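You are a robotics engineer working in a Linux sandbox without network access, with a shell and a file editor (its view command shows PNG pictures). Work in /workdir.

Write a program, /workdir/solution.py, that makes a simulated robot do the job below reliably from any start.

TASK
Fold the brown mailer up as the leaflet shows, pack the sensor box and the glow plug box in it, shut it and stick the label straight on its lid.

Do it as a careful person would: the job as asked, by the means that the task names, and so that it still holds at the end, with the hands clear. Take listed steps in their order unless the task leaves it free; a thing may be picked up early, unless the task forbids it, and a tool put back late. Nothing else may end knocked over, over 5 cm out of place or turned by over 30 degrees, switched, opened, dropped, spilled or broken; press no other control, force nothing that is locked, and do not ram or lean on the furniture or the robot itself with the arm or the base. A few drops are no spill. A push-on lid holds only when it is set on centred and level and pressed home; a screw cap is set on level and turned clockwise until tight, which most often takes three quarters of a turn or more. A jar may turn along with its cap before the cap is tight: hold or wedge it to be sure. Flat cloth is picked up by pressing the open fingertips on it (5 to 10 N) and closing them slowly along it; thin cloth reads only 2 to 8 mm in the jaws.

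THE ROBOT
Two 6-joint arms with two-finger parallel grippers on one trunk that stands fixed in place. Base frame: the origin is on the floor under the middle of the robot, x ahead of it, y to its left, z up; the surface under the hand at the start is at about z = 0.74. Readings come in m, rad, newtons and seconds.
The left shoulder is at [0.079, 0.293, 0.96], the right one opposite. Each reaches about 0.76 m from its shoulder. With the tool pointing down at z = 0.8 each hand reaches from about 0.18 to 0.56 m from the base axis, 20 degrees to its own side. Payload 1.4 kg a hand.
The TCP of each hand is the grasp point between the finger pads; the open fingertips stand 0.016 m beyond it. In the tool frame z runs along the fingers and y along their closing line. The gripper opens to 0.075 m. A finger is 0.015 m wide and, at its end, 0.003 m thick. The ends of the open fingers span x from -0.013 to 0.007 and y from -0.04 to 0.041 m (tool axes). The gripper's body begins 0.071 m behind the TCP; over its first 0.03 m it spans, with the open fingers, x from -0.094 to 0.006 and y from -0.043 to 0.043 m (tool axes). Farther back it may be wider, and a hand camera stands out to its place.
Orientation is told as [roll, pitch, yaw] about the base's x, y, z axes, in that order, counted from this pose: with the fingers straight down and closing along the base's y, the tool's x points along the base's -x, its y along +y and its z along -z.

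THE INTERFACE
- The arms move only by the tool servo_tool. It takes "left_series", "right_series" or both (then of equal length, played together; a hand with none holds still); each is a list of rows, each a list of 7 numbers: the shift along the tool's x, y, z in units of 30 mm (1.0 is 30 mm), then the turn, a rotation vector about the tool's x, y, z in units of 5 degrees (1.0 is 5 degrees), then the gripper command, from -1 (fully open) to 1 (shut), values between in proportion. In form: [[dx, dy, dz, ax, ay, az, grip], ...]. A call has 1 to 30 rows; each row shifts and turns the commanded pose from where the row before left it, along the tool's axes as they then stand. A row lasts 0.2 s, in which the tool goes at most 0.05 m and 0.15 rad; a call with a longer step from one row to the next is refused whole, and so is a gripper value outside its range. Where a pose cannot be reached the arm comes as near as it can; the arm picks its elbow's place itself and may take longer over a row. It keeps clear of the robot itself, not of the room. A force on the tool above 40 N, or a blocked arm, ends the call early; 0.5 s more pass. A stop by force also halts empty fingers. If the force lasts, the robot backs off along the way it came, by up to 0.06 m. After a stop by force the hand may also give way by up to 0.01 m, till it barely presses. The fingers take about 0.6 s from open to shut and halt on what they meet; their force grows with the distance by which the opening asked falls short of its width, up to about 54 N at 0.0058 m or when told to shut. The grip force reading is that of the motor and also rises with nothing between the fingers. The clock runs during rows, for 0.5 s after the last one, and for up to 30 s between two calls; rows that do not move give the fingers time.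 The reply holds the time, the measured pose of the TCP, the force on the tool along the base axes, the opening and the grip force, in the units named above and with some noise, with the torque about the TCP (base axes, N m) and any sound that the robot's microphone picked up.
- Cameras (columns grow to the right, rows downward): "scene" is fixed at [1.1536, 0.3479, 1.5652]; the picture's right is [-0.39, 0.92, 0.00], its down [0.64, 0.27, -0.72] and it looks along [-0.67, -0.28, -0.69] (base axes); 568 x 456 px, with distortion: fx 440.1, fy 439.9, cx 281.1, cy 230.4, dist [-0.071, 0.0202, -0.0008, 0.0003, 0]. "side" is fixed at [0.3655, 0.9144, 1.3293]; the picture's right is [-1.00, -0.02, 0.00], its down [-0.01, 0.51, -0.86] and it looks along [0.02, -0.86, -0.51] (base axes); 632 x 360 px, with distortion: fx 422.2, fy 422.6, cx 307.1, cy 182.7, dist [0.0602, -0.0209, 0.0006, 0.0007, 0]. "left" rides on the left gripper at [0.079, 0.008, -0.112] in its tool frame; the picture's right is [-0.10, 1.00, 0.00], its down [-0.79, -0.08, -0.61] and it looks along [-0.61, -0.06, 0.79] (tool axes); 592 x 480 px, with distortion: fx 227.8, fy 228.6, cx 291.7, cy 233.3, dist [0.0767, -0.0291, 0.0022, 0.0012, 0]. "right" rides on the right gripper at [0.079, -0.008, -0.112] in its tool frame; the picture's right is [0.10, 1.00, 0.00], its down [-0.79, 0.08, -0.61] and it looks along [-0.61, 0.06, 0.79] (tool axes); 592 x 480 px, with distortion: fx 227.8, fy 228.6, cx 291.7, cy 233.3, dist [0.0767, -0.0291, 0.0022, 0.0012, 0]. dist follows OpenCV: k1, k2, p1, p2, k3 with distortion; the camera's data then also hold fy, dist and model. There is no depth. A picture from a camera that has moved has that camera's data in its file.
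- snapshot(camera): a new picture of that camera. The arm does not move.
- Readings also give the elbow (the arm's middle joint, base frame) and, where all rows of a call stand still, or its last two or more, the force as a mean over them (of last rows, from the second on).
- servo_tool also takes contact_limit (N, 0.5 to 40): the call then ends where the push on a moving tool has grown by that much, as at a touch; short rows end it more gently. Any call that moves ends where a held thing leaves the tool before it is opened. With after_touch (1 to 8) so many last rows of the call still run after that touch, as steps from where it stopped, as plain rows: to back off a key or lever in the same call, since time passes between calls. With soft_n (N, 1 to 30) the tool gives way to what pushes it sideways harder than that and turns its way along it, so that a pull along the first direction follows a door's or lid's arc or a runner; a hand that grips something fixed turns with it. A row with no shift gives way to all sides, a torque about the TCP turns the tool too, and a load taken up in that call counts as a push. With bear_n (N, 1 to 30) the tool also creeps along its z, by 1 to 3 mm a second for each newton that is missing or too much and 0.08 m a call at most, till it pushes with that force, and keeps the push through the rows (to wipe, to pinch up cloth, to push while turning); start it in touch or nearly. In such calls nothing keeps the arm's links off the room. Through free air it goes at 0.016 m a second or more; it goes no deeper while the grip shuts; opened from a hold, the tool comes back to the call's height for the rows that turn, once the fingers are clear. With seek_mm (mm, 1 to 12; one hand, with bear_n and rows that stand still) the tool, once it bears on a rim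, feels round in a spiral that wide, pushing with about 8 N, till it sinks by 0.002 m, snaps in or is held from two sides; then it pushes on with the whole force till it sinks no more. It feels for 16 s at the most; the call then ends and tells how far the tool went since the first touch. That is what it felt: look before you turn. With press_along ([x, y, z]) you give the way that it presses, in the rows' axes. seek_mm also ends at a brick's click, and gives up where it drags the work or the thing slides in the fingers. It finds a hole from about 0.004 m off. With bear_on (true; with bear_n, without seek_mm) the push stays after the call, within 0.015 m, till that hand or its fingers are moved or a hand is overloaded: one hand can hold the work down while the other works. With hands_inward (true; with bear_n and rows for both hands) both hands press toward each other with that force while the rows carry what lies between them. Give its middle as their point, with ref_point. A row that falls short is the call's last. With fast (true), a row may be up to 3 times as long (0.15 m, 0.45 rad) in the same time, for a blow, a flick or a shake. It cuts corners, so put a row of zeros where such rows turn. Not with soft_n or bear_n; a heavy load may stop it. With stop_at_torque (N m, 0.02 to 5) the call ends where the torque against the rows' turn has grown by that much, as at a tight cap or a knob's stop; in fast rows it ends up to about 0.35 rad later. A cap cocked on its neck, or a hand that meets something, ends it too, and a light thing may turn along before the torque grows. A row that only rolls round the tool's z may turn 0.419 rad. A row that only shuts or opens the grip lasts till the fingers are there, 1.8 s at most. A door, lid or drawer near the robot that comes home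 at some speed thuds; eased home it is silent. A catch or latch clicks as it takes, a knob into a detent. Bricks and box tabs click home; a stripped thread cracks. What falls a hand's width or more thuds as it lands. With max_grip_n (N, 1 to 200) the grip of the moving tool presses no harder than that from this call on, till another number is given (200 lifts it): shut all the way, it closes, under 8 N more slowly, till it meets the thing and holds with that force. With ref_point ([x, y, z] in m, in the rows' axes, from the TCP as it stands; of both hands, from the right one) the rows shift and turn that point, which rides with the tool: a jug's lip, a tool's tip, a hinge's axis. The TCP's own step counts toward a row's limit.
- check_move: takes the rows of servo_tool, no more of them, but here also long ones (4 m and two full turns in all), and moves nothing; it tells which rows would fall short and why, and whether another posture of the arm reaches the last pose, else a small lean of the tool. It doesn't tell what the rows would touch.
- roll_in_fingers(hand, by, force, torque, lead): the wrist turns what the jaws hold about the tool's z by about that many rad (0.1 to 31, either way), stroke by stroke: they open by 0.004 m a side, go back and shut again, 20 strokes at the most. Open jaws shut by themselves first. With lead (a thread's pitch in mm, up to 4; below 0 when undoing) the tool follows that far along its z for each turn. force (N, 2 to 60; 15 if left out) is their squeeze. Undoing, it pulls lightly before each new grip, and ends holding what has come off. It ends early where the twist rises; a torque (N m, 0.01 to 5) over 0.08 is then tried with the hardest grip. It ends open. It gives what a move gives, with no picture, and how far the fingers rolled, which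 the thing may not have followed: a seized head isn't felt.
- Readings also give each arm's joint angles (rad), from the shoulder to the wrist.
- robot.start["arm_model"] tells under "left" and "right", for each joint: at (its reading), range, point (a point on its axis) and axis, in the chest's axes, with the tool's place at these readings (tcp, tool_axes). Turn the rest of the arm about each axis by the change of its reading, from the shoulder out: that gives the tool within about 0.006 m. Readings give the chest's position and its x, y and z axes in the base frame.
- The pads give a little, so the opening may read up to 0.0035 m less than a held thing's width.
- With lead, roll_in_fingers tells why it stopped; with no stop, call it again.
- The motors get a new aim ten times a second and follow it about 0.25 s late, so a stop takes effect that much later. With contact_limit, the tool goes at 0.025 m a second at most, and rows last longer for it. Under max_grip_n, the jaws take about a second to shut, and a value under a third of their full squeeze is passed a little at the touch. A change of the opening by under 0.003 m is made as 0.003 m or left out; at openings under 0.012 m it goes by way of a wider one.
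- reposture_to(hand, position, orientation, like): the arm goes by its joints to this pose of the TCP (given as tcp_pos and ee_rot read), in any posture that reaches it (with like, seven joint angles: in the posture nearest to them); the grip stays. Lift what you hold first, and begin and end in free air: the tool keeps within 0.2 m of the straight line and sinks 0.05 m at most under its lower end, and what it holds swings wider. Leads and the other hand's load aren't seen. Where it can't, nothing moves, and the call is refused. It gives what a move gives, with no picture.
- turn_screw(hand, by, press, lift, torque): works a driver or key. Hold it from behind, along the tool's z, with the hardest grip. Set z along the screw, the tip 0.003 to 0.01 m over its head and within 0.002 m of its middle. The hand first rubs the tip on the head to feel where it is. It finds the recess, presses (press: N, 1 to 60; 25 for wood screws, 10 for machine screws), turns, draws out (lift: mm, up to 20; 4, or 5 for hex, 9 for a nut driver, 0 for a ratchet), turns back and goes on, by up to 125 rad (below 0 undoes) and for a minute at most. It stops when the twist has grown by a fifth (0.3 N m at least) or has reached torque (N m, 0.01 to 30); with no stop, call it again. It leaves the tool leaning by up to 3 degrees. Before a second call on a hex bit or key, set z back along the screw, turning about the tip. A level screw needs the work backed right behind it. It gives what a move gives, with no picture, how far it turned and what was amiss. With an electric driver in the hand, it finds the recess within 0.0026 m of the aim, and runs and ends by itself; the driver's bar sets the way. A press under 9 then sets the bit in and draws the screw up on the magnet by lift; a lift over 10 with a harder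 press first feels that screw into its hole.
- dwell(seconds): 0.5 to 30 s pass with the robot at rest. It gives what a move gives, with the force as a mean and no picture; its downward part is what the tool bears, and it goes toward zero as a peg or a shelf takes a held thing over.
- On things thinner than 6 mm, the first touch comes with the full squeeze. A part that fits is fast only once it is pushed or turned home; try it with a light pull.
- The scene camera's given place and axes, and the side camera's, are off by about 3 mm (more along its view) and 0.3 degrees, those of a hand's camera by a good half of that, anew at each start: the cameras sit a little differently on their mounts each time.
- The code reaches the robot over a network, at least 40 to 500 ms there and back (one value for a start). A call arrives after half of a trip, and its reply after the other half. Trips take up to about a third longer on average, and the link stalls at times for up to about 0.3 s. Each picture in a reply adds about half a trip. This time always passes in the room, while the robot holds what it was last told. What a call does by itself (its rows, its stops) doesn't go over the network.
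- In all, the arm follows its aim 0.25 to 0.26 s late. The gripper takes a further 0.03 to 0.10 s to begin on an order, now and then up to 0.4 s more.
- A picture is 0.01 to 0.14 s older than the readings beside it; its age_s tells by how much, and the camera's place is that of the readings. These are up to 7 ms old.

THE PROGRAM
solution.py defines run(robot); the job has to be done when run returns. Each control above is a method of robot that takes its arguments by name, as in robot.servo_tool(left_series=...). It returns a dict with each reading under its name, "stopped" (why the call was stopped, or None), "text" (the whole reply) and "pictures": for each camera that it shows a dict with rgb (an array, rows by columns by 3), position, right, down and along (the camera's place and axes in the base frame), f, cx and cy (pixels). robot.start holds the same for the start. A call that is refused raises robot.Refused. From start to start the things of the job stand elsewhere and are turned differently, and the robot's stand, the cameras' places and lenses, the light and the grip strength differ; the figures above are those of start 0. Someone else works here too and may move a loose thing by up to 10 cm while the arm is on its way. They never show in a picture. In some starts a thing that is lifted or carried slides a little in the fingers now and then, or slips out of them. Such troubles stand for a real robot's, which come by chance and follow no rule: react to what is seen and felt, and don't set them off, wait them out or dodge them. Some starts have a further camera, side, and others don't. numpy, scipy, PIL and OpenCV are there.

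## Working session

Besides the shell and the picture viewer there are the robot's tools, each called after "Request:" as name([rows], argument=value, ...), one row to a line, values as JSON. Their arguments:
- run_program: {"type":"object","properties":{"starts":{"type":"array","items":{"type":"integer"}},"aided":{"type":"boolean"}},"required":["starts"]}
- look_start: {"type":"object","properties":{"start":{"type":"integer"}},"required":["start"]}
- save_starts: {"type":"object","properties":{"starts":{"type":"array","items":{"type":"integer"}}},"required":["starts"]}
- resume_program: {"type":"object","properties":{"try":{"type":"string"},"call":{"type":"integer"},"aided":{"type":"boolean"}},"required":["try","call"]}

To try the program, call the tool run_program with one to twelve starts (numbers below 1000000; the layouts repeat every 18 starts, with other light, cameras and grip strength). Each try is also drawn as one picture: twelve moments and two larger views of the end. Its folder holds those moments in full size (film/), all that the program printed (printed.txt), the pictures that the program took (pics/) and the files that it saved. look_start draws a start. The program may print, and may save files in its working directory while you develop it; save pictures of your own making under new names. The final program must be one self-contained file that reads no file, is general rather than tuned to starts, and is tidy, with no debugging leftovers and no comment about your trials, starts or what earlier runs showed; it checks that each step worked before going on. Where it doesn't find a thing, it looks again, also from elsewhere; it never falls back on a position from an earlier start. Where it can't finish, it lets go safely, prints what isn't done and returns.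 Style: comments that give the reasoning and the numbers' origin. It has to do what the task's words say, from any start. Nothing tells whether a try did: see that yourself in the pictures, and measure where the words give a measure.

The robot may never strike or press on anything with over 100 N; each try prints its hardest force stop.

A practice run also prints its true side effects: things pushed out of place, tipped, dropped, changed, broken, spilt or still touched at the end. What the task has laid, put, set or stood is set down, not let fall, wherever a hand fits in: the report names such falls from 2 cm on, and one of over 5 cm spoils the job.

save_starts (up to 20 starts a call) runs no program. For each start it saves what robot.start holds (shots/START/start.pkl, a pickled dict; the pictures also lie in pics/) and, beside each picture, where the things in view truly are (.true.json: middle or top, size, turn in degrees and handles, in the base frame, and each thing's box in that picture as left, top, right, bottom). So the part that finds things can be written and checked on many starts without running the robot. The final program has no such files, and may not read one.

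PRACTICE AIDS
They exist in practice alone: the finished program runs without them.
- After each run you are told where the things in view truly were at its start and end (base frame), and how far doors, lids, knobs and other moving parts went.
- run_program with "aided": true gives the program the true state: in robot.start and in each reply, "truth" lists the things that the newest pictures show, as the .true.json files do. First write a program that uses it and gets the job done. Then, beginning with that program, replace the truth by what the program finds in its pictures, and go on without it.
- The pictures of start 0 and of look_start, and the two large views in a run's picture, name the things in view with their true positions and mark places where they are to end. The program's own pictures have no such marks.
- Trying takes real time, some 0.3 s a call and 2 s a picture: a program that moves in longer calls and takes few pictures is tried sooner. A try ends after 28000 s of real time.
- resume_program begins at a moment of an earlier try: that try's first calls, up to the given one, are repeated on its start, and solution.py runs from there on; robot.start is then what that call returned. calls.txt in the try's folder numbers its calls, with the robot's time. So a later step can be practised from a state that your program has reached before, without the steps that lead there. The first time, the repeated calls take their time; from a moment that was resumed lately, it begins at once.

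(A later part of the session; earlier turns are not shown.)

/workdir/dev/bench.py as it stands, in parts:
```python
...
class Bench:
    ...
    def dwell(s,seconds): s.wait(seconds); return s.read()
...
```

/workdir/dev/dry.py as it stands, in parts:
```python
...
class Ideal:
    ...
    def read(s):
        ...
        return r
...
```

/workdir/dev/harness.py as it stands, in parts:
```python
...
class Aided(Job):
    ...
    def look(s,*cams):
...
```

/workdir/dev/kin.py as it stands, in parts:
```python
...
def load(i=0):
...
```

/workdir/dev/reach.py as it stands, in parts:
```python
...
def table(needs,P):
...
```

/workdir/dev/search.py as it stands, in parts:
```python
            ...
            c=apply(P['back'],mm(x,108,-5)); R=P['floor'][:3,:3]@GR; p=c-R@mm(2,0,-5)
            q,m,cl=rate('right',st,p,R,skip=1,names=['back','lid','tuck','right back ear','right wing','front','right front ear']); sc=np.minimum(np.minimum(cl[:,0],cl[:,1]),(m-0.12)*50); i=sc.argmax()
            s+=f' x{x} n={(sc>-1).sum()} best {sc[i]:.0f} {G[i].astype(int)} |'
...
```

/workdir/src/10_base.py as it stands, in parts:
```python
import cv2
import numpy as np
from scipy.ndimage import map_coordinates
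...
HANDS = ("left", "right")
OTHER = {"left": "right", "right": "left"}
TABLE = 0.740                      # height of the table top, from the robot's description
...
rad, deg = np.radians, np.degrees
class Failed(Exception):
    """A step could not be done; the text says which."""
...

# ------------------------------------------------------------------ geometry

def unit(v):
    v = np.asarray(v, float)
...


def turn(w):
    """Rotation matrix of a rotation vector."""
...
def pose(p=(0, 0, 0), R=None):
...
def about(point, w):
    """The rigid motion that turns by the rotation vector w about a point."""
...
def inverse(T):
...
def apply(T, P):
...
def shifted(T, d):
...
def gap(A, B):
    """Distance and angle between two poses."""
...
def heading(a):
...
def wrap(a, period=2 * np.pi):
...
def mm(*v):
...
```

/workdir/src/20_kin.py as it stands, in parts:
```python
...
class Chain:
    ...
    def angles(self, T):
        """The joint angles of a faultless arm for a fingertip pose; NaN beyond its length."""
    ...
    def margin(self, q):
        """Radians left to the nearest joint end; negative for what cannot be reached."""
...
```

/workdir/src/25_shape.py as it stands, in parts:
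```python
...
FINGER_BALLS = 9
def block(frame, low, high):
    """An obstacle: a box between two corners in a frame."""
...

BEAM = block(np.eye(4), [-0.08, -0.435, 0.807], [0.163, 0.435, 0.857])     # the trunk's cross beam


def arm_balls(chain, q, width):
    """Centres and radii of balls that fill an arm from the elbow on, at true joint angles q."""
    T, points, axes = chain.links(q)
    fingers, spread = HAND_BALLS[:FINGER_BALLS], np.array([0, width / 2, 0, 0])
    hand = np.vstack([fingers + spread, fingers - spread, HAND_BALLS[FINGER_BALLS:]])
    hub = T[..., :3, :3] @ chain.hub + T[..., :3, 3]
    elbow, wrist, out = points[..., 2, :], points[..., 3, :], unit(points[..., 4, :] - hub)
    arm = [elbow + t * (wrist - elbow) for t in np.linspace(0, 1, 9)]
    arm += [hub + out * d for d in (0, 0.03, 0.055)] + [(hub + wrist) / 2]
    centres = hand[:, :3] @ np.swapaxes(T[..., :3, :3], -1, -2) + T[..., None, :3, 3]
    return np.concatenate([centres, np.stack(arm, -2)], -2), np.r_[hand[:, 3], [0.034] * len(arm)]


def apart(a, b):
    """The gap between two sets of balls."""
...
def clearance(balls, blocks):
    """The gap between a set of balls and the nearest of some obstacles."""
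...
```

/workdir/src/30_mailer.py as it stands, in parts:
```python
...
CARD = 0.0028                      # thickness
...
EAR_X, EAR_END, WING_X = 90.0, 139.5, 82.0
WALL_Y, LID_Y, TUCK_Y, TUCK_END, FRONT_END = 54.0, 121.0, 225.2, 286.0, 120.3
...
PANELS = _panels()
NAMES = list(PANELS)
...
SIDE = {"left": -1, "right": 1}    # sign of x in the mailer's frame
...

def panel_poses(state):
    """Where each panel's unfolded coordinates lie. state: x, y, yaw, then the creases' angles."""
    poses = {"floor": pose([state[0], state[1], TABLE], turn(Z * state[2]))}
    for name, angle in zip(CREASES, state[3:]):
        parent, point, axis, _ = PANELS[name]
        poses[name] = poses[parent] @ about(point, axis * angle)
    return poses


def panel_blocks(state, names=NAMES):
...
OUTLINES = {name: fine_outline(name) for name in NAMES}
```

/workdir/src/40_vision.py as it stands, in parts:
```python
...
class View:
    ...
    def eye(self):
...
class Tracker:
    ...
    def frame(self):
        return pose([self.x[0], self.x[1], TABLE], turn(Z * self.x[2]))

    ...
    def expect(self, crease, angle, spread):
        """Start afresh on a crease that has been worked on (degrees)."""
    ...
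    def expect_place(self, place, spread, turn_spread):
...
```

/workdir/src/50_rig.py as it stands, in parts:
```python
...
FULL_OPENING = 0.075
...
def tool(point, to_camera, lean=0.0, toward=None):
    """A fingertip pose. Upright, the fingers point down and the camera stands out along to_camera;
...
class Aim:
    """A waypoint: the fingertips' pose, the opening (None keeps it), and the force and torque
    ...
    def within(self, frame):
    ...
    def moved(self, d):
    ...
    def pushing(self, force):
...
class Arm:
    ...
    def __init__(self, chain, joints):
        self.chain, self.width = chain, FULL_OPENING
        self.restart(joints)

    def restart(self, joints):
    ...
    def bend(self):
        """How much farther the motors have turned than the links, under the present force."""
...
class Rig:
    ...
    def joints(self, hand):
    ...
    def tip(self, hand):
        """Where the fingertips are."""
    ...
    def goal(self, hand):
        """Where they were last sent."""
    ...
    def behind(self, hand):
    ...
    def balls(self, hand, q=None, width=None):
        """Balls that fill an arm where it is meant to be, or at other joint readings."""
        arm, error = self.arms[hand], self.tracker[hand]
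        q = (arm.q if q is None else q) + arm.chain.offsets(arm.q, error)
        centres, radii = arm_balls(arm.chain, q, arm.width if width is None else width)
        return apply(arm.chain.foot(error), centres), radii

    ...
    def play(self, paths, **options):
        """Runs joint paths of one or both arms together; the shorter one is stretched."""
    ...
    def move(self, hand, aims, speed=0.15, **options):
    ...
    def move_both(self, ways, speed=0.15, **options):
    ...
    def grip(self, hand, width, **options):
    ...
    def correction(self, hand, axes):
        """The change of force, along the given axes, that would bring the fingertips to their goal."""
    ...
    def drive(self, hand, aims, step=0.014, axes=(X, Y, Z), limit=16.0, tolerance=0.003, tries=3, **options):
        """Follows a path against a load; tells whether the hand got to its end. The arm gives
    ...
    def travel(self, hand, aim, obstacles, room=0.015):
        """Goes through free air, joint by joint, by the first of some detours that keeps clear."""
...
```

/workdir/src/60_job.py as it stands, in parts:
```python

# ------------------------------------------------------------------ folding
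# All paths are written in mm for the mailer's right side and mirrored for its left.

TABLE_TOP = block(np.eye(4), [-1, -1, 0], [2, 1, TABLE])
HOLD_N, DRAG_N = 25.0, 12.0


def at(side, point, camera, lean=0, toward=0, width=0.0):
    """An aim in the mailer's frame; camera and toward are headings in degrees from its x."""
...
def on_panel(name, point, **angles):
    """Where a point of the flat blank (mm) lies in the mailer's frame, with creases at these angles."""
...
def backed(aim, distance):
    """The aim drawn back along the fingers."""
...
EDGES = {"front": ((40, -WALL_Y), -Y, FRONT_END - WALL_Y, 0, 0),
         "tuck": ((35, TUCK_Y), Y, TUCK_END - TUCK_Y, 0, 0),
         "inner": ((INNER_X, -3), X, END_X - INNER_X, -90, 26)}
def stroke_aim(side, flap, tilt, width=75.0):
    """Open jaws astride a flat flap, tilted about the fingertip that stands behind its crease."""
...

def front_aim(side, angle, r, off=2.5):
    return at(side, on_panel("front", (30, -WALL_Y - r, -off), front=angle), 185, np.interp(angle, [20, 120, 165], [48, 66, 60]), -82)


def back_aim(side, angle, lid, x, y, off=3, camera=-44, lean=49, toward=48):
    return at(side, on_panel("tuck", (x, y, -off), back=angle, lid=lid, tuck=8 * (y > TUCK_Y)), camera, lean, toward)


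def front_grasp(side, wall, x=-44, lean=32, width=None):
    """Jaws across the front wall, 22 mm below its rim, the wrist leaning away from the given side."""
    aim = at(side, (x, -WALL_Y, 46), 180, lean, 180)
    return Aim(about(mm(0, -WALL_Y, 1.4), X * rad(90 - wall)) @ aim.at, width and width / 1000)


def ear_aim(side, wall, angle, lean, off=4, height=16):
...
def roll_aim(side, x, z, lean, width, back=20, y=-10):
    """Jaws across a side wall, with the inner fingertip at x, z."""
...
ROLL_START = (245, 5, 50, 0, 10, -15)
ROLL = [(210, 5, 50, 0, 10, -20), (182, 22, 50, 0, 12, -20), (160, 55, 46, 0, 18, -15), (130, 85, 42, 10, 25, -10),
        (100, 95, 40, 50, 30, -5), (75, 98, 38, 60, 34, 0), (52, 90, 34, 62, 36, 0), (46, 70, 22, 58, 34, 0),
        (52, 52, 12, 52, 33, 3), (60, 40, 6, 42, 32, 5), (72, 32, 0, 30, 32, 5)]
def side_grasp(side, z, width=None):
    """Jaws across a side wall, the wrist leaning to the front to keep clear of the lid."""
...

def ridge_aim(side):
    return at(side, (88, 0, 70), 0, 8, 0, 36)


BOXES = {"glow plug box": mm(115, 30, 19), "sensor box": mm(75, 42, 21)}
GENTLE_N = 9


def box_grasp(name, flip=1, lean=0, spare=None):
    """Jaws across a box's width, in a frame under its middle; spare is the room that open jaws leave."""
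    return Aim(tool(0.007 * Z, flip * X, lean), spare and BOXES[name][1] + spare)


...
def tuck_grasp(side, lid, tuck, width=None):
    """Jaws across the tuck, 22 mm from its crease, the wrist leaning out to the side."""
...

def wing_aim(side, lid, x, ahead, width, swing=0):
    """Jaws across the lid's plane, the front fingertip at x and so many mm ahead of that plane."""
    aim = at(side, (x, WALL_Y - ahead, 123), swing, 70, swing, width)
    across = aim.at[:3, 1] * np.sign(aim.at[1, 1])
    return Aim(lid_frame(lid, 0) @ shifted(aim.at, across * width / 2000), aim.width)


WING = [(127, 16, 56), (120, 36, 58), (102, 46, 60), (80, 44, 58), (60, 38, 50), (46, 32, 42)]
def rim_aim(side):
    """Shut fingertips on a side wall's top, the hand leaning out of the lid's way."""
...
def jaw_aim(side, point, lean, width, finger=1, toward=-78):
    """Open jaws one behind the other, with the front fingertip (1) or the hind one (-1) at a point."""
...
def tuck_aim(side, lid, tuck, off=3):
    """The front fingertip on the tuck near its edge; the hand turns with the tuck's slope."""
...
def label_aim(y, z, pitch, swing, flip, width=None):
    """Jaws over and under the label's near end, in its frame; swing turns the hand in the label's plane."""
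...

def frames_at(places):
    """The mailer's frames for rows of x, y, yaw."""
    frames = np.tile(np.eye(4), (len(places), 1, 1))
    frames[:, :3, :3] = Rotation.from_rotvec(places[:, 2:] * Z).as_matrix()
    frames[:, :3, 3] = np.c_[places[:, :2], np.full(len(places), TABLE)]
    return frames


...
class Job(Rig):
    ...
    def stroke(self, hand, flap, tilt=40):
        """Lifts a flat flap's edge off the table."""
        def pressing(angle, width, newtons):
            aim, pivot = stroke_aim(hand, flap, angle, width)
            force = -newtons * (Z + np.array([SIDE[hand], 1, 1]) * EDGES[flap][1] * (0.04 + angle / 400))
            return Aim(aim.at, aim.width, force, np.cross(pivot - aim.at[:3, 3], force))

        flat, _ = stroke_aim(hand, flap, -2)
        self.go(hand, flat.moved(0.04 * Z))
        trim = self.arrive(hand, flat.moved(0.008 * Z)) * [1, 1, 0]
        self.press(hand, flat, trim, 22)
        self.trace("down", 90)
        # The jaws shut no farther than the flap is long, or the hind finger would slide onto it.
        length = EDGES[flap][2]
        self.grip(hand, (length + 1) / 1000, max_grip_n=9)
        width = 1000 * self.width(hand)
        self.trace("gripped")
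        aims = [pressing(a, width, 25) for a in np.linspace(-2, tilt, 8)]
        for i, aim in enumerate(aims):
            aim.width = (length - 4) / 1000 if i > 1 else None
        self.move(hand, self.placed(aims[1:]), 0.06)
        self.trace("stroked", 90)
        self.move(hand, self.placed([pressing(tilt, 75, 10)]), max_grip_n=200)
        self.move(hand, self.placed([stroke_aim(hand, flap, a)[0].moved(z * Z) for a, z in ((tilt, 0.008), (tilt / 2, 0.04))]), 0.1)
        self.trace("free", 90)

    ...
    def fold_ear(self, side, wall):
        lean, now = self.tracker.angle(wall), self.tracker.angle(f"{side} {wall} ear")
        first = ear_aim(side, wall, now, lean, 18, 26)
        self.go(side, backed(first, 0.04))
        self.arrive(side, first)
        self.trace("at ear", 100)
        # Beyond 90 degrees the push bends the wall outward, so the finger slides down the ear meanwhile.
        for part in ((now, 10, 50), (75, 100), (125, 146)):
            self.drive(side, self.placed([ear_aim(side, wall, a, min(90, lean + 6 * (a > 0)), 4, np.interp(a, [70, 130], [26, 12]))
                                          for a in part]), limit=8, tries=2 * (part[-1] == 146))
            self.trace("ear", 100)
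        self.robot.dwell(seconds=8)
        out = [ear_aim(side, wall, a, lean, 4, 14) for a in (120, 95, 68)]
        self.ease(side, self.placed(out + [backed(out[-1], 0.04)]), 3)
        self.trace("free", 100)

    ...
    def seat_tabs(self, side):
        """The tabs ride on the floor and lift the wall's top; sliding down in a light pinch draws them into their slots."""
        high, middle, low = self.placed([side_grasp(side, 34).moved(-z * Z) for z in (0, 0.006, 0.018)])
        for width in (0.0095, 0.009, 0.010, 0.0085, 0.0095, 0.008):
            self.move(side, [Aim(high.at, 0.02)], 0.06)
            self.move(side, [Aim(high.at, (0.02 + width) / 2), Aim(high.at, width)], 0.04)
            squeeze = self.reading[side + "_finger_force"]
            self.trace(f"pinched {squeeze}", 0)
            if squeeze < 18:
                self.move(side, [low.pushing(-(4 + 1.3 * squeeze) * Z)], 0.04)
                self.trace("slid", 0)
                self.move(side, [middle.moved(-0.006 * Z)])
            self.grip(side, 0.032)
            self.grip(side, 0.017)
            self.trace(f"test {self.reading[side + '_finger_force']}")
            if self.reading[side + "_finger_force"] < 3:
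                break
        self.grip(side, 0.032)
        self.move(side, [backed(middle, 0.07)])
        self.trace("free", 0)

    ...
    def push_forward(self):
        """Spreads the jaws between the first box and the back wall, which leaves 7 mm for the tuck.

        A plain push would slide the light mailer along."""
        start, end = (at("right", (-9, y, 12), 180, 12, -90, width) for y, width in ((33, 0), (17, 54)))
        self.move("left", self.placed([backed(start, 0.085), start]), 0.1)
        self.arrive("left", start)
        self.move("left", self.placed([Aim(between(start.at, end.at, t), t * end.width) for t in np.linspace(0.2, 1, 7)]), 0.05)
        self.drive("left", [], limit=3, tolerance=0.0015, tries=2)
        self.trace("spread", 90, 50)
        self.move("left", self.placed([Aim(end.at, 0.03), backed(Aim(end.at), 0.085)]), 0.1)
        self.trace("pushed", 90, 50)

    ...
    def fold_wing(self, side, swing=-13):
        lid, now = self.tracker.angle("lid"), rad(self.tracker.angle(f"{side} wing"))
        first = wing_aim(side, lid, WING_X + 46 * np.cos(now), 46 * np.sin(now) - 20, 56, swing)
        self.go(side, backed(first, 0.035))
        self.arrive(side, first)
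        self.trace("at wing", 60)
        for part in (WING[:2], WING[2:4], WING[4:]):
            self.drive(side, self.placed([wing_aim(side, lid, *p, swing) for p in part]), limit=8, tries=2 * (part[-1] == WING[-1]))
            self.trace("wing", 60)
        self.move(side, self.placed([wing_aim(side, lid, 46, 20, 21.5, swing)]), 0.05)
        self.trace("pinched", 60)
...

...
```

View /workdir/tmp/a.png

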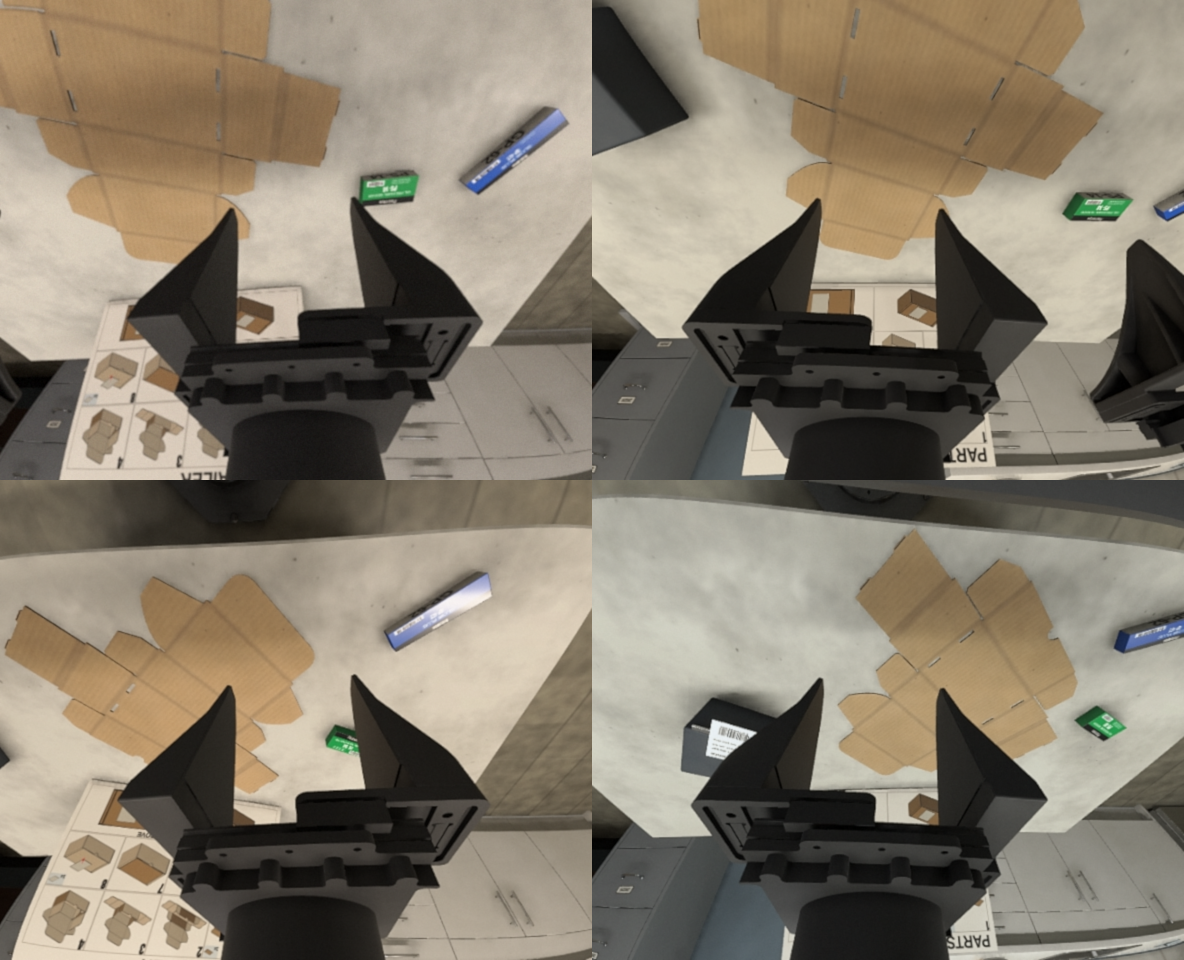

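```bash
cd /workdir && mkdir -p old && cp -r src old/src_ctx9 && cp dev/harness.py old/ && python3 - <<'E'
import re
s=open('src/60_job.py').read()
aims=s[:s.index('def frames_at')]
aims=aims.replace('''TABLE_TOP = block(np.eye(4), [-1, -1, 0], [2, 1, TABLE])
HOLD_N, DRAG_N = 25.0, 12.0

''','').replace("# ------------------------------------------------------------------ folding","# ------------------------------------------------------------------ hand poses")
aims=aims.replace('''def front_grasp(''','''# The finger's way under the tuck and down the rising lid and back wall, as arguments of back_aim.
BACK_START = (0, 0, 80, 290)
BACK = [(0, 0, 65, 274), (4, 3, 64, 272), (10, 8, 66, 262), (18, 12, 68, 212), (30, 14, 68, 210), (45, 17, 68, 203),
        (55, 16, 66, 180, -55, 52, 56), (70, 12, 64, 152, -70, 52, 65), (90, 3, 60, 126, -75, 46, 68),
        (115, 0, 50, 112, -70, 38, 70), (140, 0, 45, 108, -60, 32, 70), (158, 0, 45, 105, -60, 30, 70)]
# Where the other hand pins the floor meanwhile, leaning out of the rising wall's way.
BACK_PIN = at("left", (0, -32, 2.8), -15, 49, -110)
FRONT_PIN = at("right", (0, 22, 2.8), 180, 8, -175)


def front_grasp(''').replace('''def back_aim(side, angle, lid, x, y, off=3, camera=-44, lean=49, toward=48):
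    return at(side, on_panel("tuck", (x, y, -off),''','''def back_aim(angle, lid, x, y, camera=-44, lean=49, toward=48):
    return at("left", on_panel("tuck", (x, y, -3),''').replace('''def front_aim(side, angle, r, off=2.5):
    return at(side, on_panel("front", (30, -WALL_Y - r, -off)''','''def front_aim(angle, r):
    return at("right", on_panel("front", (30, -WALL_Y - r, -2.5)''')
aims=aims.replace('''BOXES = {"glow plug box": mm(115, 30, 19), "sensor box": mm(75, 42, 21)}
GENTLE_N = 9


def box_grasp(name, flip=1, lean=0, spare=None):
    """Jaws across a box's width, in a frame under its middle; spare is the room that open jaws leave."""
    return Aim(tool(0.007 * Z, flip * X, lean), spare and BOXES[name][1] + spare)
''','''def box_grasp(flip=1, lean=0, width=None):
    """Jaws across a box's width, in a frame under its middle."""
    return Aim(tool(0.007 * Z, flip * X, lean), width)


# Where the boxes are let go: y, and a tilt that keeps the wrist off the standing lid.
BERTHS = {"glow plug box": (2, 8), "sensor box": (24, 17)}


def berth_aim(name, lean=0):
    y, tilt = BERTHS[name]
    return box_grasp(-1, lean).within(pose(mm(-9, y, 2.8) + BOXES[name][1] / 2 * np.sin(rad(tilt)) * Z, turn(X * rad(tilt))))


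def spread_aim(share):
    """The jaws opening from beside the back wall, the hind finger nearly staying where it is."""
    return at("right", (-9, 33 - 16 * share, 12), 180, 12, -90, 54 * share)
''')
aims+='''LABEL_SEAT = pose(mm(20, 0, 69))   # the label's frame on the shut lid, as on the leaflet's last picture
LAY = [(-6, 72), (-6, 53), (-18, 34), (-23, 17)]


def label_press(hand, y):
    """Both fingertips on the laid label, side by side across it."""
    return at(hand, (20 * SIDE[hand], y, 68), -90, 10, -90, 30)


LABEL_PIN = at("left", (-20, 22, 68), 0, 25, 20)
'''
open('src/60_aims.py','w').write(aims)
import os; os.remove('src/60_job.py')
p='src/25_shape.py'; s=open(p).read()
s=s.replace('''# the trunk's cross beam
''','''# the trunk's cross beam
TABLE_TOP = block(np.eye(4), [-1, -1, 0], [2, 1, TABLE])
NO_LOAD = np.zeros((0, 4))
''').replace("def arm_balls(chain, q, width):","def arm_balls(chain, q, width, load=NO_LOAD):").replace("HAND_BALLS[FINGER_BALLS:]])","HAND_BALLS[FINGER_BALLS:], load])")
open(p,'w').write(s)
p='src/50_rig.py'; s=open(p).read()
s=s.replace("self.chain, self.width = chain, FULL_OPENING\n","self.chain, self.width = chain, FULL_OPENING\n        self.load = NO_LOAD                 # balls that fill what the hand carries\n").replace("arm.width if width is None else width)\n        return apply","arm.width if width is None else width, arm.load)\n        return apply")
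open(p,'w').write(s)
p='src/30_mailer.py'; s=open(p).read()
s=s.replace('''def panel_poses(state):''','''def frame_at(place):
    """The frame on the table at x, y, yaw; for rows of them, a stack of frames."""
    place = np.asarray(place, float)
    frame = np.broadcast_to(pose(TABLE * Z), place.shape[:-1] + (4, 4)).copy()
    c, s = np.cos(place[..., 2]), np.sin(place[..., 2])
    frame[..., 0, 0], frame[..., 0, 1], frame[..., 1, 0], frame[..., 1, 1] = c, -s, s, c
    frame[..., :2, 3] = place[..., :2]
    return frame


def place_of(frame):
    return np.r_[frame[:2, 3], np.arctan2(frame[1, 0], frame[0, 0])]


def panel_poses(state):''').replace('''poses = {"floor": pose([state[0], state[1], TABLE], turn(Z * state[2]))}''','''poses = {"floor": frame_at(state[:3])}''')
s+='''
BOXES = {"glow plug box": mm(115, 30, 19), "sensor box": mm(75, 42, 21)}
'''
open(p,'w').write(s)
p='src/40_vision.py'; s=open(p).read()
s=s.replace("return pose([self.x[0], self.x[1], TABLE], turn(Z * self.x[2]))","return frame_at(self.x[:3])")
open(p,'w').write(s)
p='src/10_base.py'; s=open(p).read()
s=s.replace('''

# ------------------------------------------------------------------ geometry''','''

class Moved(Failed):
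    """A thing is no longer where the hand set out for."""


# ------------------------------------------------------------------ geometry''')
open(p,'w').write(s)
E
cat > src/70_watch.py <<'E'


# ------------------------------------------------------------------ looking about

class Watcher(Rig):
    """Knows where everything is, and moves the hands between those things."""

    def __init__(self, robot):
        super().__init__(robot)
        self.things = {}        # blocks of what stands on the table beside the mailer
        self.packed = {}        # boxes in the mailer: x, y, yaw in its frame
        self.labelled = False

    def trace(self, *a, **k):
        pass

    def angle(self, crease):
        return self.tracker.angle(crease)

    def placed(self, aims):
        return [aim.within(self.tracker.frame) for aim in aims]

    def obstacles(self):
        return panel_blocks(self.tracker["mailer"]) + list(self.things.values())

    def comfort(self, hand, poses, width, obstacles, room=0.025):
        """1 or more where a hand can well take a pose, 0 or less where it cannot."""
        chain = self.chains[hand]
        q = chain.angles(poses)
        balls = arm_balls(chain, np.nan_to_num(q), width or 0)
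        # Pushing winds a joint up by as much as 0.25 rad, and the readings are off by up to 0.1 rad.
        return np.min([chain.margin(q) / 0.35, clearance(balls, [BEAM]) / 0.03, clearance(balls, obstacles) / room], 0)

    def reach(self, hand, aim):
        """Travels to an aim in the base frame; an idle other hand makes way if it has to."""
        obstacles = self.obstacles() + [TABLE_TOP]
        try:
            return self.travel(hand, aim, obstacles)
        except Blocked:
            if self.arms[OTHER[hand]].push.any():
                raise
            self.park(OTHER[hand])
            return self.travel(hand, aim, obstacles)

    def park(self, hand):
        rest = tool([0.30, -0.33 * SIDE[hand], 0.95], -X)
        if gap(self.goal(hand), rest)[0] > 0.02:
            self.travel(hand, Aim(rest), self.obstacles() + [TABLE_TOP])

    def peer(self, hand, target, bearings, rises, distance):
        """Brings a hand's camera to that distance from a point, from the roomiest of these directions (degrees)."""
        chain, poses = self.chains[hand], []
        seat = pose(mm(79, -8 * SIDE[hand], -128), turn(rad([-3.5 * SIDE[hand], -37.7, 0])))
        for bearing in rad(bearings):
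            for rise in rad(rises):
                out = np.cos(rise) * heading(bearing) + np.sin(rise) * Z
                camera = tool(target + distance * out, heading(bearing), 90 - deg(rise))
                poses += [camera @ pose(R=turn(Z * roll)) @ inverse(seat) for roll in rad(np.arange(0, 360, 20))]
        score = self.comfort(hand, np.array(poses), FULL_OPENING, self.obstacles() + [TABLE_TOP], 0.04)
        way = np.abs(np.nan_to_num(chain.angles(np.array(poses))) - self.arms[hand].q).sum(1)
        best = np.argmax(np.minimum(score, 1) - 0.03 * way)
        if score[best] < 0.3:
            return False
        self.reach(hand, Aim(poses[best], FULL_OPENING))
        return True
E
cat > src/75_handle.py <<'E'


# ------------------------------------------------------------------ holding and moving things

HOLD_N, DRAG_N, GENTLE_N = 25.0, 12.0, 9.0
NEAR_EDGE = 0.30                   # the table begins up to 0.28 m ahead of the robot
CLEAR_Y = 0.42                     # the blank and the hands sweep the table up to here


def grid_of(*axes):
    return np.stack(np.meshgrid(*axes), -1).reshape(-1, len(axes))


WORK_PLACES = grid_of(np.arange(0.35, 0.53, 0.0125), np.arange(-0.14, 0.29, 0.02), rad(np.arange(-130, 6, 5)))


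def way_between(a, b):
    """The change of x, y, yaw from one place to another, turning the short way."""
    change = np.array(b - a)
    change[..., 2] = wrap(change[..., 2])
    return change


def way_length(change):
    return np.linalg.norm(change * [1, 1, 0.12], axis=-1)


class Handler(Watcher):
    """Holds, slides and carries the mailer and the boxes."""

    def __init__(self, robot):
        super().__init__(robot)
        self.clamped = None     # (hand, wall) while a hand holds the mailer by a wall

    def go(self, hand, aim):
        """Travels to an aim in the mailer's frame and makes sure that the mailer is still there."""
        self.reach(hand, aim.within(self.tracker.frame))
        before = self.tracker["mailer"][:3].copy()
        self.glance(hand)
        if way_length(way_between(before, self.tracker["mailer"][:3])) > 0.015:
            raise Moved("the mailer keeps moving")

    def trim(self, hand):
        """Takes out what friction leaves of a move; returns the force that this takes."""
        self.drive(hand, [], limit=4, tolerance=0.0015, tries=2)
        return self.arms[hand].push[:3]

    def arrive(self, hand, aim):
        self.move(hand, self.placed([aim]))
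        return self.trim(hand)

    def pin(self, hand, aim, force=HOLD_N, way=0.06 * Z):
        """Presses the fingertips on the mailer, coming in from the given way."""
        self.go(hand, aim.moved(way))
        self.press(hand, aim.within(self.tracker.frame), force)

    def press(self, hand, aim, force):
        """Down by position first: force alone would bend the soft wrist and slide the tips."""
        self.move(hand, [aim.moved(0.008 * Z)])
        trim = self.trim(hand) * [1, 1, 0]
        self.move(hand, [aim.moved(-0.006 * Z).pushing(trim), aim.pushing(-force * Z)], 0.06)

    def let_go(self, hand, *way):
        here = Aim(self.goal(hand))
        self.move(hand, [here, here.moved(0.01 * Z)] + [here.moved(self.tracker.frame[:3, :3] @ step) for step in way], 0.12)

    def release(self, hand, width=0.034, distance=0.06):
        here = Aim(self.goal(hand))
        self.move(hand, [here], 0.1)
        self.grip(hand, width, max_grip_n=200)
        self.move(hand, [backed(here, distance)])

    def ease(self, hand, aims):
        """Goes back with a springy flap: the force is gone by the third aim."""
        force = self.arms[hand].push[:3]
        self.move(hand, [aim.pushing(force * max(0, 1 - (i + 1) / 3)) for i, aim in enumerate(self.placed(aims))], 0.12)

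    def pinch(self, hand, grasp, distance, near):
        """Takes a standing panel between the jaws, lining them up just before it."""
        self.go(hand, backed(grasp, distance))
        self.arrive(hand, backed(grasp, near))
        self.arrive(hand, grasp)
        self.grip(hand, 0)

    def clamp(self, hand, wall):
        """Holds the mailer down by its front wall, kept upright, or by a finished side wall."""
        if self.clamped == (hand, wall):
            return
        self.unclamp()
        if wall == "front":
            self.pinch(hand, front_grasp(OTHER[hand], self.angle("front"), width=30), 0.05, 0.028)
        else:
            self.pinch(hand, side_grasp(hand, 42, width=34), 0.06, 0.04)
        self.clamped = hand, wall
        held, = self.placed([clamp_aim(hand, wall)])
        self.move(hand, [held, held.pushing(-HOLD_N * Z)], 0.06)
        if wall == "front":
            self.tracker.expect("front", 90, 3)

    def unclamp(self):
        if self.clamped:
            hand, self.clamped = self.clamped[0], None
            self.release(hand)
            self.glance(hand)

    def withdraw(self):
        """Takes both hands off the work, from wherever a step has ended."""
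        self.clamped = None
        for hand in sorted(HANDS, key=lambda hand: np.linalg.norm(self.arms[hand].push)):
            arm = self.arms[hand]
            if clearance(self.balls(hand), self.obstacles() + [TABLE_TOP]) > 0.015 and not arm.push.any():
                continue
            with suppress(Failed):
                self.play({hand: [np.r_[self.joints(hand) - arm.bend(), np.zeros(6), arm.width]] * 4})
                arm.load = NO_LOAD
                self.grip(hand, min(FULL_OPENING, self.width(hand) + 0.012), max_grip_n=200)
            for way in (-0.06 * self.goal(hand)[:3, 2], 0.06 * Z):
                with suppress(Failed):
                    self.move(hand, [Aim(self.goal(hand)).moved(way)], 0.08)
                    break

    # -------------------------------------------------------------- finding room

    def mailer_gap(self, places):
        """How far the mailer, folded as it is now, would be from the other things at these places."""
        poses = panel_poses(np.r_[0, 0, 0, self.tracker["mailer"][3:]])
        rim = np.vstack([apply(poses[name], np.c_[OUTLINES[name], np.zeros(len(OUTLINES[name]))]) for name in NAMES]) - TABLE * Z
        rim = rim[np.linalg.norm(rim[:, :2], axis=1) > 0.1][::2]
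        frames = frame_at(places)
        return clearance((rim @ np.swapaxes(frames[..., :3, :3], -1, -2) + frames[..., None, :3, 3], 0), self.things.values())

    def room(self, places, needs):
        """The least comfort of some (hand, aim) pairs with the mailer at each of these places."""
        score, frames = np.ones(len(places)), frame_at(places)
        for hand, aim in needs:
            keep = np.flatnonzero(score > 0)
            poses = frames[keep] @ aim.at
            on_table = 1 + (poses[:, 0, 3] - NEAR_EDGE) / 0.03 + 99 * (aim.at[2, 3] > 0.01)
            score[keep] = np.min([score[keep], on_table, self.comfort(hand, poses, aim.width, self.things.values())], 0)
        return score

    def choose_place(self, needs, *later):
        """The place with most room for a step, and for as many later ones as can be; and that room."""
        now = self.tracker["mailer"][:3]
        places = np.vstack([now, WORK_PLACES])
        score = self.room(places, needs)
        places, score = places[score > 0], score[score > 0]
        score = np.minimum(score, self.mailer_gap(places) / 0.02)
        if not (score > 0.05).any():
            raise Failed("there is no room to work on the mailer")
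        worth, lasting = score - 0.4 * way_length(way_between(now, places)), score
        for more in later:
            lasting = np.minimum(lasting, self.room(places, more))
            worth = worth + 0.3 * np.clip(lasting - 0.5, 0, 0.5)
        return places[np.argmax(worth)], score[np.argmax(worth)]

    def next_leg(self, place):
        """The first straight stretch of a way to a place on which the mailer keeps clear of things."""
        now = self.tracker["mailer"][:3]
        short = way_between(now, place)
        ends, vias = [], []
        for change in (short, short - [0, 0, 2 * np.pi * np.sign(short[2])])[:1 + (abs(short[2]) > rad(100))]:
            middle = grid_of(np.arange(0.3, 0.53, 0.03), np.arange(-0.06, 0.25, 0.04), now[2] + change[2] * np.array([0, 0.5, 1]))
            vias += [now + change, *middle]
            ends += [now + change] * (1 + len(middle))
        vias, ends = np.array(vias), np.array(ends)
        length = way_length(vias - now) + way_length(ends - vias) + 0.03 * (vias != ends).any(1)
        wanted, best = min(0.02, self.mailer_gap(np.array([now, place])).min() - 0.004), (-np.inf,)
        for i in np.argsort(length):
            if way_length(vias[i] - now) > 0.025 or i == 0:
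                spare = self.mailer_gap(np.vstack([np.linspace(now, vias[i], 14), np.linspace(vias[i], ends[i], 14)])).min() - wanted
                best = max(best, (min(spare, 0) - 0.01 * length[i], i))
                if spare >= 0:
                    break
        change = vias[best[1]] - now
        return change / np.ceil(abs(change[2]) / rad(65) + 1e-6)     # a wrist can follow about that far

    def settle(self, needs, *later):
        """Moves the mailer until the hands have room for a step."""
        if self.room(self.tracker["mailer"][None, :3], needs)[0] > 0.8:
            return
        for _ in range(9):
            place, best = self.choose_place(needs, *later)
            if self.room(self.tracker["mailer"][None, :3], needs)[0] > 0.75 * best:
                return
            self.unclamp()
            self.trace(f"to {place[:2] * 1000} {deg(place[2]):.0f} room {best:.2f}")
            change = self.next_leg(place)
            shift = self.carry if self.angle("front") > 65 and self.angle("lid") < 45 else self.drag
            if not any(shift(change * share) for share in (1, 0.5, 0.25)):
                raise Failed("the hands cannot move the mailer where it is needed")
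            self.look()
        raise Failed("the mailer does not stay where it is needed")

    def drag(self, change):
        """Slides the mailer by x, y, yaw under a fingertip of each hand; False if they cannot reach."""
        state = self.tracker["mailer"].copy()
        frames = frame_at(state[:3] + np.linspace(0, 1, 7)[:, None] * change)
        poses = panel_poses(state)
        if self.angle("lid") > 80:
            spots, standing = [mm(x, y, 69) for x in (-70, 70) for y in (-35, 35)], []
        else:
            flat = [name for name in NAMES if poses[name][2, 2] > 0.998 and "top" not in name]
            standing = panel_blocks(state, [name for name in NAMES if poses[name][2, 2] < 0.9])
            spots = [np.r_[np.mean([PANELS[name][3].min(0), PANELS[name][3].max(0)], 0) + [dx, 0], CARD]
                     for name in flat for dx in ((0,) if " " in name else (-0.055, 0, 0.055))]
        options = {hand: [] for hand in HANDS}
        for hand in HANDS:
            chain = self.chains[hand]
            for spot in spots:
                point = apply(frames[3], spot)
                home = (chain.point[0] - point) * [1, 1, 0]
                for camera, lean, toward in [(camera, *way) for camera in (0, 60, -60)
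                                             for way in ((0, home), (25, home), (25, -SIDE[hand] * Y))]:
                    path = frames @ inverse(frames[3]) @ tool(point, turn(Z * rad(camera)) @ home, lean, toward)
                    q = chain.angles(path)
                    if chain.margin(q).min() > 0.15 and path[:, 0, 3].min() > NEAR_EDGE:
                        balls = arm_balls(chain, q, 0)
                        room = min(clearance(balls, [BEAM, *self.things.values()]).min(), clearance((balls[0][0], balls[1]), standing))
                        options[hand].append((min(chain.margin(q).min() / 0.4, room / 0.025), path, balls))
        best = (0.4, None)
        for left in options["left"]:
            for right in options["right"]:
                score = min(left[0], right[0], gap(left[1][0], right[1][0])[0] / 0.15)
                if score > best[0]:
                    score = min(score, apart(left[2], right[2]).min() / 0.05)
                    best = max(best, (score, (left[1], right[1])), key=lambda option: option[0])
        if best[1] is None:
            return False
        for hand, path in zip(HANDS, best[1]):
            self.go(hand, Aim(inverse(frames[0]) @ shifted(path[0], 0.04 * Z), 0))
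        paths = {hand: self.tracker.frame @ inverse(frames[0]) @ path for hand, path in zip(HANDS, best[1])}
        self.move_both({hand: [Aim(shifted(path[0], 0.008 * Z)), Aim(path[0], force=-DRAG_N * Z)] for hand, path in paths.items()}, 0.08)
        # The table's friction, about 0.4 of the push, is made up for ahead of time.
        self.move_both({hand: [Aim(B, force=DRAG_N * (0.4 * unit((B - A)[:3, 3]) - Z)) for A, B in zip(path, path[1:])]
                        for hand, path in paths.items()}, 0.08)
        for _ in range(3):
            if max(np.linalg.norm(self.behind(hand)[:2]) for hand in HANDS) > 0.008:
                self.move_both({hand: [Aim(path[-1], force=self.arms[hand].push[:3] + 0.7 * self.correction(hand, np.array([X, Y])))]
                                for hand, path in paths.items()})
        ends = {hand: Aim(pose(self.tip(hand)[:3, 3], self.goal(hand)[:3, :3])) for hand in HANDS}
        self.move_both({hand: [end.pushing(-DRAG_N * Z), end, end.moved(0.05 * Z)] for hand, end in ends.items()}, 0.1)
        self.tracker.expect_place(state[:3] + change, 0.015, rad(6))
        return True

    def carry(self, change):
        """Moves the mailer by x, y, yaw by its front wall; False if no hand can."""
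        wall, places = self.angle("front"), self.tracker["mailer"][:3] + np.linspace(0, 1, 7)[:, None] * change
        frames = frame_at(places)
        panels = panel_blocks(self.tracker["mailer"], [name for name in NAMES if name != "front"])

        def score(way):
            hand, grasp = way
            entry = frames[0] @ np.array([grasp.at, backed(grasp, 0.05).at])
            return min(self.comfort(hand, frames @ grasp.at, 0, self.things.values()).min(),
                       self.comfort(hand, entry, grasp.width, panels, 0.008).min(), 1.2 - abs(grasp.at[0, 2]) / 2)

        hand, grasp = max(((hand, front_grasp(side, wall, x, lean, 30)) for hand in HANDS for side in HANDS
                           for x in (-44, -26, 26) for lean in (0, 16, 32)), key=score)
        if score((hand, grasp)) < 0.35:
            return False
        self.park(OTHER[hand])
        self.pinch(hand, grasp, 0.05, 0.025)
        grasp = Aim(grasp.at)
        self.move(hand, [grasp.moved(0.01 * Z).within(frame) for frame in frames], 0.06)
        self.tracker.expect_place(places[-1], 0.006, rad(3))
        self.arrive(hand, grasp)
        self.release(hand, 0.03, 0.05)
        return True

    # -------------------------------------------------------------- the boxes

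    def box_way(self, name):
        """How the left hand best takes a box from the table: comfort, flip and lean."""
        back, low, high = self.things[name]
        others = [thing for thing in self.obstacles() if thing is not self.things[name]]

        def score(flip, lean):
            grasp = box_grasp(flip, lean).within(inverse(back))
            poses = np.array([aim.at for aim in (grasp.moved(0.008 * Z), backed(grasp, 0.06), grasp.moved(0.04 * Z))])
            return min(1, self.comfort("left", poses, 2 * high[1] + 0.03, others, 0.008).min()) - lean / 100

        return max((score(flip, lean), flip, lean) for flip in (1, -1) for lean in (0, 10, 20, 30))

    def draw_near(self, name):
        """Slides a box that cannot be taken where it lies, with both fingertips on its top."""
        back, _, high = self.things[name]
        frame = inverse(back)
        others = [thing for key, thing in self.things.items() if key != name]
        home = unit((self.chains["left"].point[0] - frame[:3, 3]) * [1, 1, 0])
        far = np.linalg.norm(self.chains["left"].point[0, :2] - frame[:2, 3]) > 0.5
        top = Aim(tool(frame[:3, 3] + high[2] * Z, home, 45 if far else 0), 0.02)
        steps = [0.08 * home] if far else [0.06 * heading(a) for a in rad(np.arange(-90, 91, 30))]
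        step = max(steps, key=lambda step: clearance((frame[None, :3, 3] + step, 0), others + [BEAM]))
        self.reach("left", top.moved(0.035 * Z))
        self.press("left", top, 6)
        self.move("left", [top.moved(step).pushing(6 * (0.4 * unit(step) - Z))], 0.06)
        self.let_go("left", 0.05 * Z)

    def take(self, name):
        """The left hand lifts a box off the table; returns the lean that it holds it with."""
        for _ in range(6):
            score, flip, lean = self.box_way(name)
            back, _, high = self.things[name]
            grasp = box_grasp(flip, lean, 2 * high[1] + 0.03)
            if score < 0.1:
                self.draw_near(name)
            else:
                self.reach("left", backed(grasp.within(inverse(back)), 0.06))
            self.find_box(name)
            distance, angle = gap(inverse(back), inverse(self.things[name][0]))
            if score < 0.1 or distance > 0.015 or angle > rad(15):
                continue
            grasp = grasp.within(inverse(self.things[name][0]))
            for aim in (backed(grasp, 0.025), grasp):
                self.move("left", [aim])
                self.trim("left")
            self.grip("left", 0, max_grip_n=GENTLE_N)
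            if abs(self.width("left") - 2 * high[1]) < 0.007:
                self.move("left", [Aim(grasp.at).moved(0.02 * Z)], 0.08)
            if abs(self.width("left") - 2 * high[1]) < 0.007:
                middle = np.linspace(-1, 1, 5)[:, None] * (high[0] - 0.01) * X + high[2] / 2 * Z
                self.arms["left"].load = np.c_[apply(inverse(box_grasp(flip, lean).at), middle), np.full(5, 0.016)]
                del self.things[name]
                self.trace(f"taken {flip} {lean}")
                return lean
            self.release("left", grasp.width)
            self.find_box(name)
        raise Failed(f"the {name} cannot be picked up")

    def bear(self, aim):
        """Carries the box in the left hand to an aim in the base frame."""
        self.reach("left", aim)
        if self.width("left") < 0.012:
            self.arms["left"].load = NO_LOAD
            raise Moved("a box keeps slipping out of the hand")

    def put_down(self, aim, spare, distance):
        """Lowers the box onto what is under it, opens by that much and backs off."""
        self.move("left", [backed(aim, 0.002)])
        self.trim("left")
        self.move("left", [backed(aim, -0.002)])
        self.grip("left", min(FULL_OPENING, self.width("left") + spare), max_grip_n=200)
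        self.arms["left"].load = NO_LOAD
        self.move("left", [backed(aim, distance)], 0.1)

    def aside(self, name):
        """Whether a box lies out of the way of the folding."""
        if name not in self.things:
            return name in self.packed
        back, low, high = self.things[name]
        return apply(inverse(back), grid_of(*zip(low, high)))[:, 1].min() > CLEAR_Y

    def set_aside(self, name):
        lean = self.take(name)
        spots = frame_at(grid_of(np.arange(NEAR_EDGE + BOXES[name][0] / 2 + 0.02, 0.56, 0.02), [0.47, 0.5], [0]))
        grasp, length = box_grasp(-1, lean), np.linspace(-0.5, 0.5, 5)[:, None] * BOXES[name][0] * X
        free = clearance((spots[:, None, :3, 3] + length, BOXES[name][1] / 2), self.obstacles())
        score = np.minimum(self.comfort("left", spots @ grasp.at, FULL_OPENING, self.things.values()), free / 0.02)
        down = grasp.within(spots[np.argmax(np.minimum(score, 1) + spots[:, 1, 3] - spots[:, 0, 3])])
        self.bear(down.moved(0.02 * Z))
        self.put_down(down, 0.025, 0.06)
        self.find_box(name)
E
cat > src/80_job.py <<'E'


# ------------------------------------------------------------------ the job

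class Step:
    """A part of the job: its words, how it is done and checked, the hardest poses that it asks
    of the hands (in the mailer's frame), and the hand and wall that hold the mailer meanwhile."""

    def __init__(self, what, act, done, clamp=None, tries=4, **aims):
        self.what, self.act, self.done, self.clamp, self.tries = what, act, done, clamp, tries
        self.needs = [(hand, aim) for hand in aims for aim in aims[hand]]
        if clamp:
            self.needs += [(clamp[0], backed(clamp_aim(*clamp), d)) for d in (0, 0.055)]


class Job(Handler):
    def __init__(self, robot):
        super().__init__(robot)
        self.latched = set()

    # -------------------------------------------------------------- front and back wall

    def stroke(self, hand, flap):
        """Lifts a flat flap's edge off the table."""
        def pressing(angle, width, newtons):
            aim, pivot = stroke_aim(hand, flap, angle, width)
            force = -newtons * (Z + np.array([SIDE[hand], 1, 1]) * EDGES[flap][1] * (0.04 + angle / 400))
            return Aim(aim.at, aim.width, force, np.cross(pivot - aim.at[:3, 3], force))

        self.pin(hand, stroke_aim(hand, flap, -2)[0], 22, 0.04 * Z)
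        # The jaws shut no farther than the flap is long, or the hind finger would slide onto it.
        length = EDGES[flap][2]
        self.grip(hand, (length + 1) / 1000, max_grip_n=9)
        aims = [pressing(a, 1000 * self.width(hand), 25) for a in np.linspace(4, 40, 7)]
        for i, aim in enumerate(aims):
            aim.width = (length - 4) / 1000 if i else None
        self.move(hand, self.placed(aims), 0.06)
        self.trace("stroked", 90)
        self.move(hand, self.placed([pressing(40, 75, 10)]), max_grip_n=200)
        self.move(hand, self.placed([stroke_aim(hand, flap, a)[0].moved(z * Z) for a, z in ((40, 0.008), (20, 0.04))]), 0.1)

    def raise_back(self):
        self.pin("right", BACK_PIN)
        self.go("left", back_aim(*BACK_START).moved(0.05 * Z))
        self.arrive("left", back_aim(*BACK_START))
        self.drive("left", self.placed([back_aim(*p) for p in BACK]), tries=2, limit=10)
        self.robot.dwell(seconds=28)
        self.trace("peak", 120)
        out = [back_aim(a, 0, 50, 108, -70, lean, 70) for a, lean in ((140, 32), (115, 38), (95, 46), (78, 50))]
        self.ease("left", out + [backed(out[-1], 0.04)])
        self.let_go("right", mm(0, -40, 40))

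    def raise_front(self):
        self.park("right")
        self.pin("left", FRONT_PIN, way=mm(0, -35, 30))
        first = front_aim(0, 80).moved(0.005 * Z)
        self.go("right", first.moved(0.05 * Z))
        self.arrive("right", first)
        way = [(min(self.angle("front") - 6, 20), 60), (25, 56), (45, 52), (70, 50), (90, 50), (115, 50), (140, 48), (156, 46)]
        self.drive("right", self.placed([front_aim(*p) for p in way]), tries=2, limit=10)
        self.robot.dwell(seconds=28)
        self.trace("peak", 80)
        self.ease("right", [front_aim(a, 46) for a in (140, 115, 95, 78)] + [backed(front_aim(78, 46), 0.03)])
        self.let_go("left", mm(0, -25, 30), mm(0, -50, 85))

    # -------------------------------------------------------------- side walls

    def fold_ear(self, side, wall):
        lean, now = self.angle(wall), self.angle(f"{side} {wall} ear")
        first = ear_aim(side, wall, now, lean, 18, 26)
        self.go(side, backed(first, 0.04))
        self.arrive(side, first)
        # Beyond 90 degrees the push bends the wall outward, so the finger slides down the ear meanwhile.
        way = [ear_aim(side, wall, a, min(90, lean + 6 * (a > 0)), 4, np.interp(a, [70, 130], [26, 12]))
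               for a in (now, 10, 50, 75, 100, 125, 146) if a >= now]
        self.drive(side, self.placed(way), limit=8, tries=2)
        self.trace("ear", 100)
        self.robot.dwell(seconds=8)
        out = [ear_aim(side, wall, a, lean, 4, 14) for a in (120, 95, 68)]
        self.ease(side, out + [backed(out[-1], 0.04)])

    def right_back_wall(self, side):
        """Pulls the back wall upright by its ear."""
        lean = self.angle("back")
        grasp = at(side, on_panel("right back ear", (122, 96, 1.4), ear=90, back=lean), -90, 30, -90, 30)
        self.pinch(side, grasp, 0.045, 0.025)
        self.drive(side, self.placed([Aim(about(mm(0, WALL_Y, 1.4), X * rad(96 - lean)) @ grasp.at)]), limit=5, tries=1)
        self.trace("righted", 0)
        here = Aim(self.goal(side), 0.03)
        self.move(side, [here, backed(here, 0.045)])

    def roll_wall(self, side):
        if not self.latched and self.angle("back") < 84:
            self.right_back_wall(side)
        first = roll_aim(side, *ROLL_START)
        self.go(side, first.moved(0.04 * Z))
        self.arrive(side, first)
        self.drive(side, self.placed([roll_aim(side, *p) for p in ROLL]), tries=0)
        self.trace("rolled", 0)
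        self.seat_tabs(side)

    def seat_tabs(self, side):
        """The tabs ride on the floor and lift the wall's top; sliding down in a light pinch draws them into their slots."""
        high, middle, low = self.placed([side_grasp(side, 34).moved(-z * Z) for z in (0, 0.006, 0.018)])
        for width in (0.0095, 0.009, 0.010, 0.0085, 0.0095, 0.008):
            self.move(side, [Aim(high.at, 0.02)], 0.06)
            self.move(side, [Aim(high.at, (0.02 + width) / 2), Aim(high.at, width)], 0.04)
            squeeze = self.reading[side + "_finger_force"]
            self.trace(f"pinched {squeeze}")
            if squeeze < 18:
                self.move(side, [low.pushing(-(4 + 1.3 * squeeze) * Z)], 0.04)
                self.move(side, [middle.moved(-0.006 * Z)])
            self.grip(side, 0.032)
            self.grip(side, 0.017)
            self.trace(f"test {self.reading[side + '_finger_force']}", 0)
            if self.reading[side + "_finger_force"] < 3:
                break
        self.grip(side, 0.032)
        self.move(side, [backed(middle, 0.07)])

    def stands(self, side):
        """Whether a side wall stays rolled over by itself, which it does only with its tabs home."""
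        if abs(self.angle(f"{side} outer") - 90) < 8 and self.angle(f"{side} top") + self.angle(f"{side} inner") > 168:
            self.latched.add(side)
        return side in self.latched

    # -------------------------------------------------------------- packing

    def pack(self, name):
        self.park("right")
        down = berth_aim(name, self.take(name))
        # The box stays low over the table until it is beside the mailer, in case it slips.
        self.bear(self.placed([down.moved(mm(-170, 0, 16))])[0])
        self.bear(self.placed([down.moved(0.085 * Z)])[0])
        self.glance("left")
        self.arrive("left", backed(down, 0.068))
        self.put_down(self.placed([down])[0], 0.008, 0.085)

    def push_forward(self):
        """Spreads the jaws between the first box and the back wall, which leaves 7 mm for the tuck.

        A plain push would slide the light mailer along."""
        self.go("left", backed(spread_aim(0), 0.085))
        self.arrive("left", spread_aim(0))
        self.move("left", self.placed([spread_aim(t) for t in np.linspace(0.2, 1, 7)]), 0.05)
        self.drive("left", [], limit=3, tolerance=0.0015, tries=2)
        end = Aim(spread_aim(1).at, 0.03)
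        self.move("left", self.placed([end, backed(end, 0.085)]), 0.1)

    # -------------------------------------------------------------- the lid

    def bend_tuck(self):
        def turning(lid, tuck, rest):
            return Aim(tuck_grasp("right", lid, tuck).at, torque=0.23 * rad(tuck - rest) * X)

        self.pinch("right", tuck_grasp("right", self.angle("lid"), self.angle("tuck"), 36), 0.075, 0.055)
        self.move("right", self.placed([turning(-14, 50, 24), turning(-22, 80, 40), turning(-28, 108, 55)]), 0.08)
        self.trace("bent", 90, 10)
        self.move("right", self.placed([turning(-20, 80, 55), turning(-14, 55, 55)]), 0.08)
        self.release("right", 0.04, 0.075)

    def fold_wing(self, side):
        lid, now = self.angle("lid"), rad(self.angle(f"{side} wing"))
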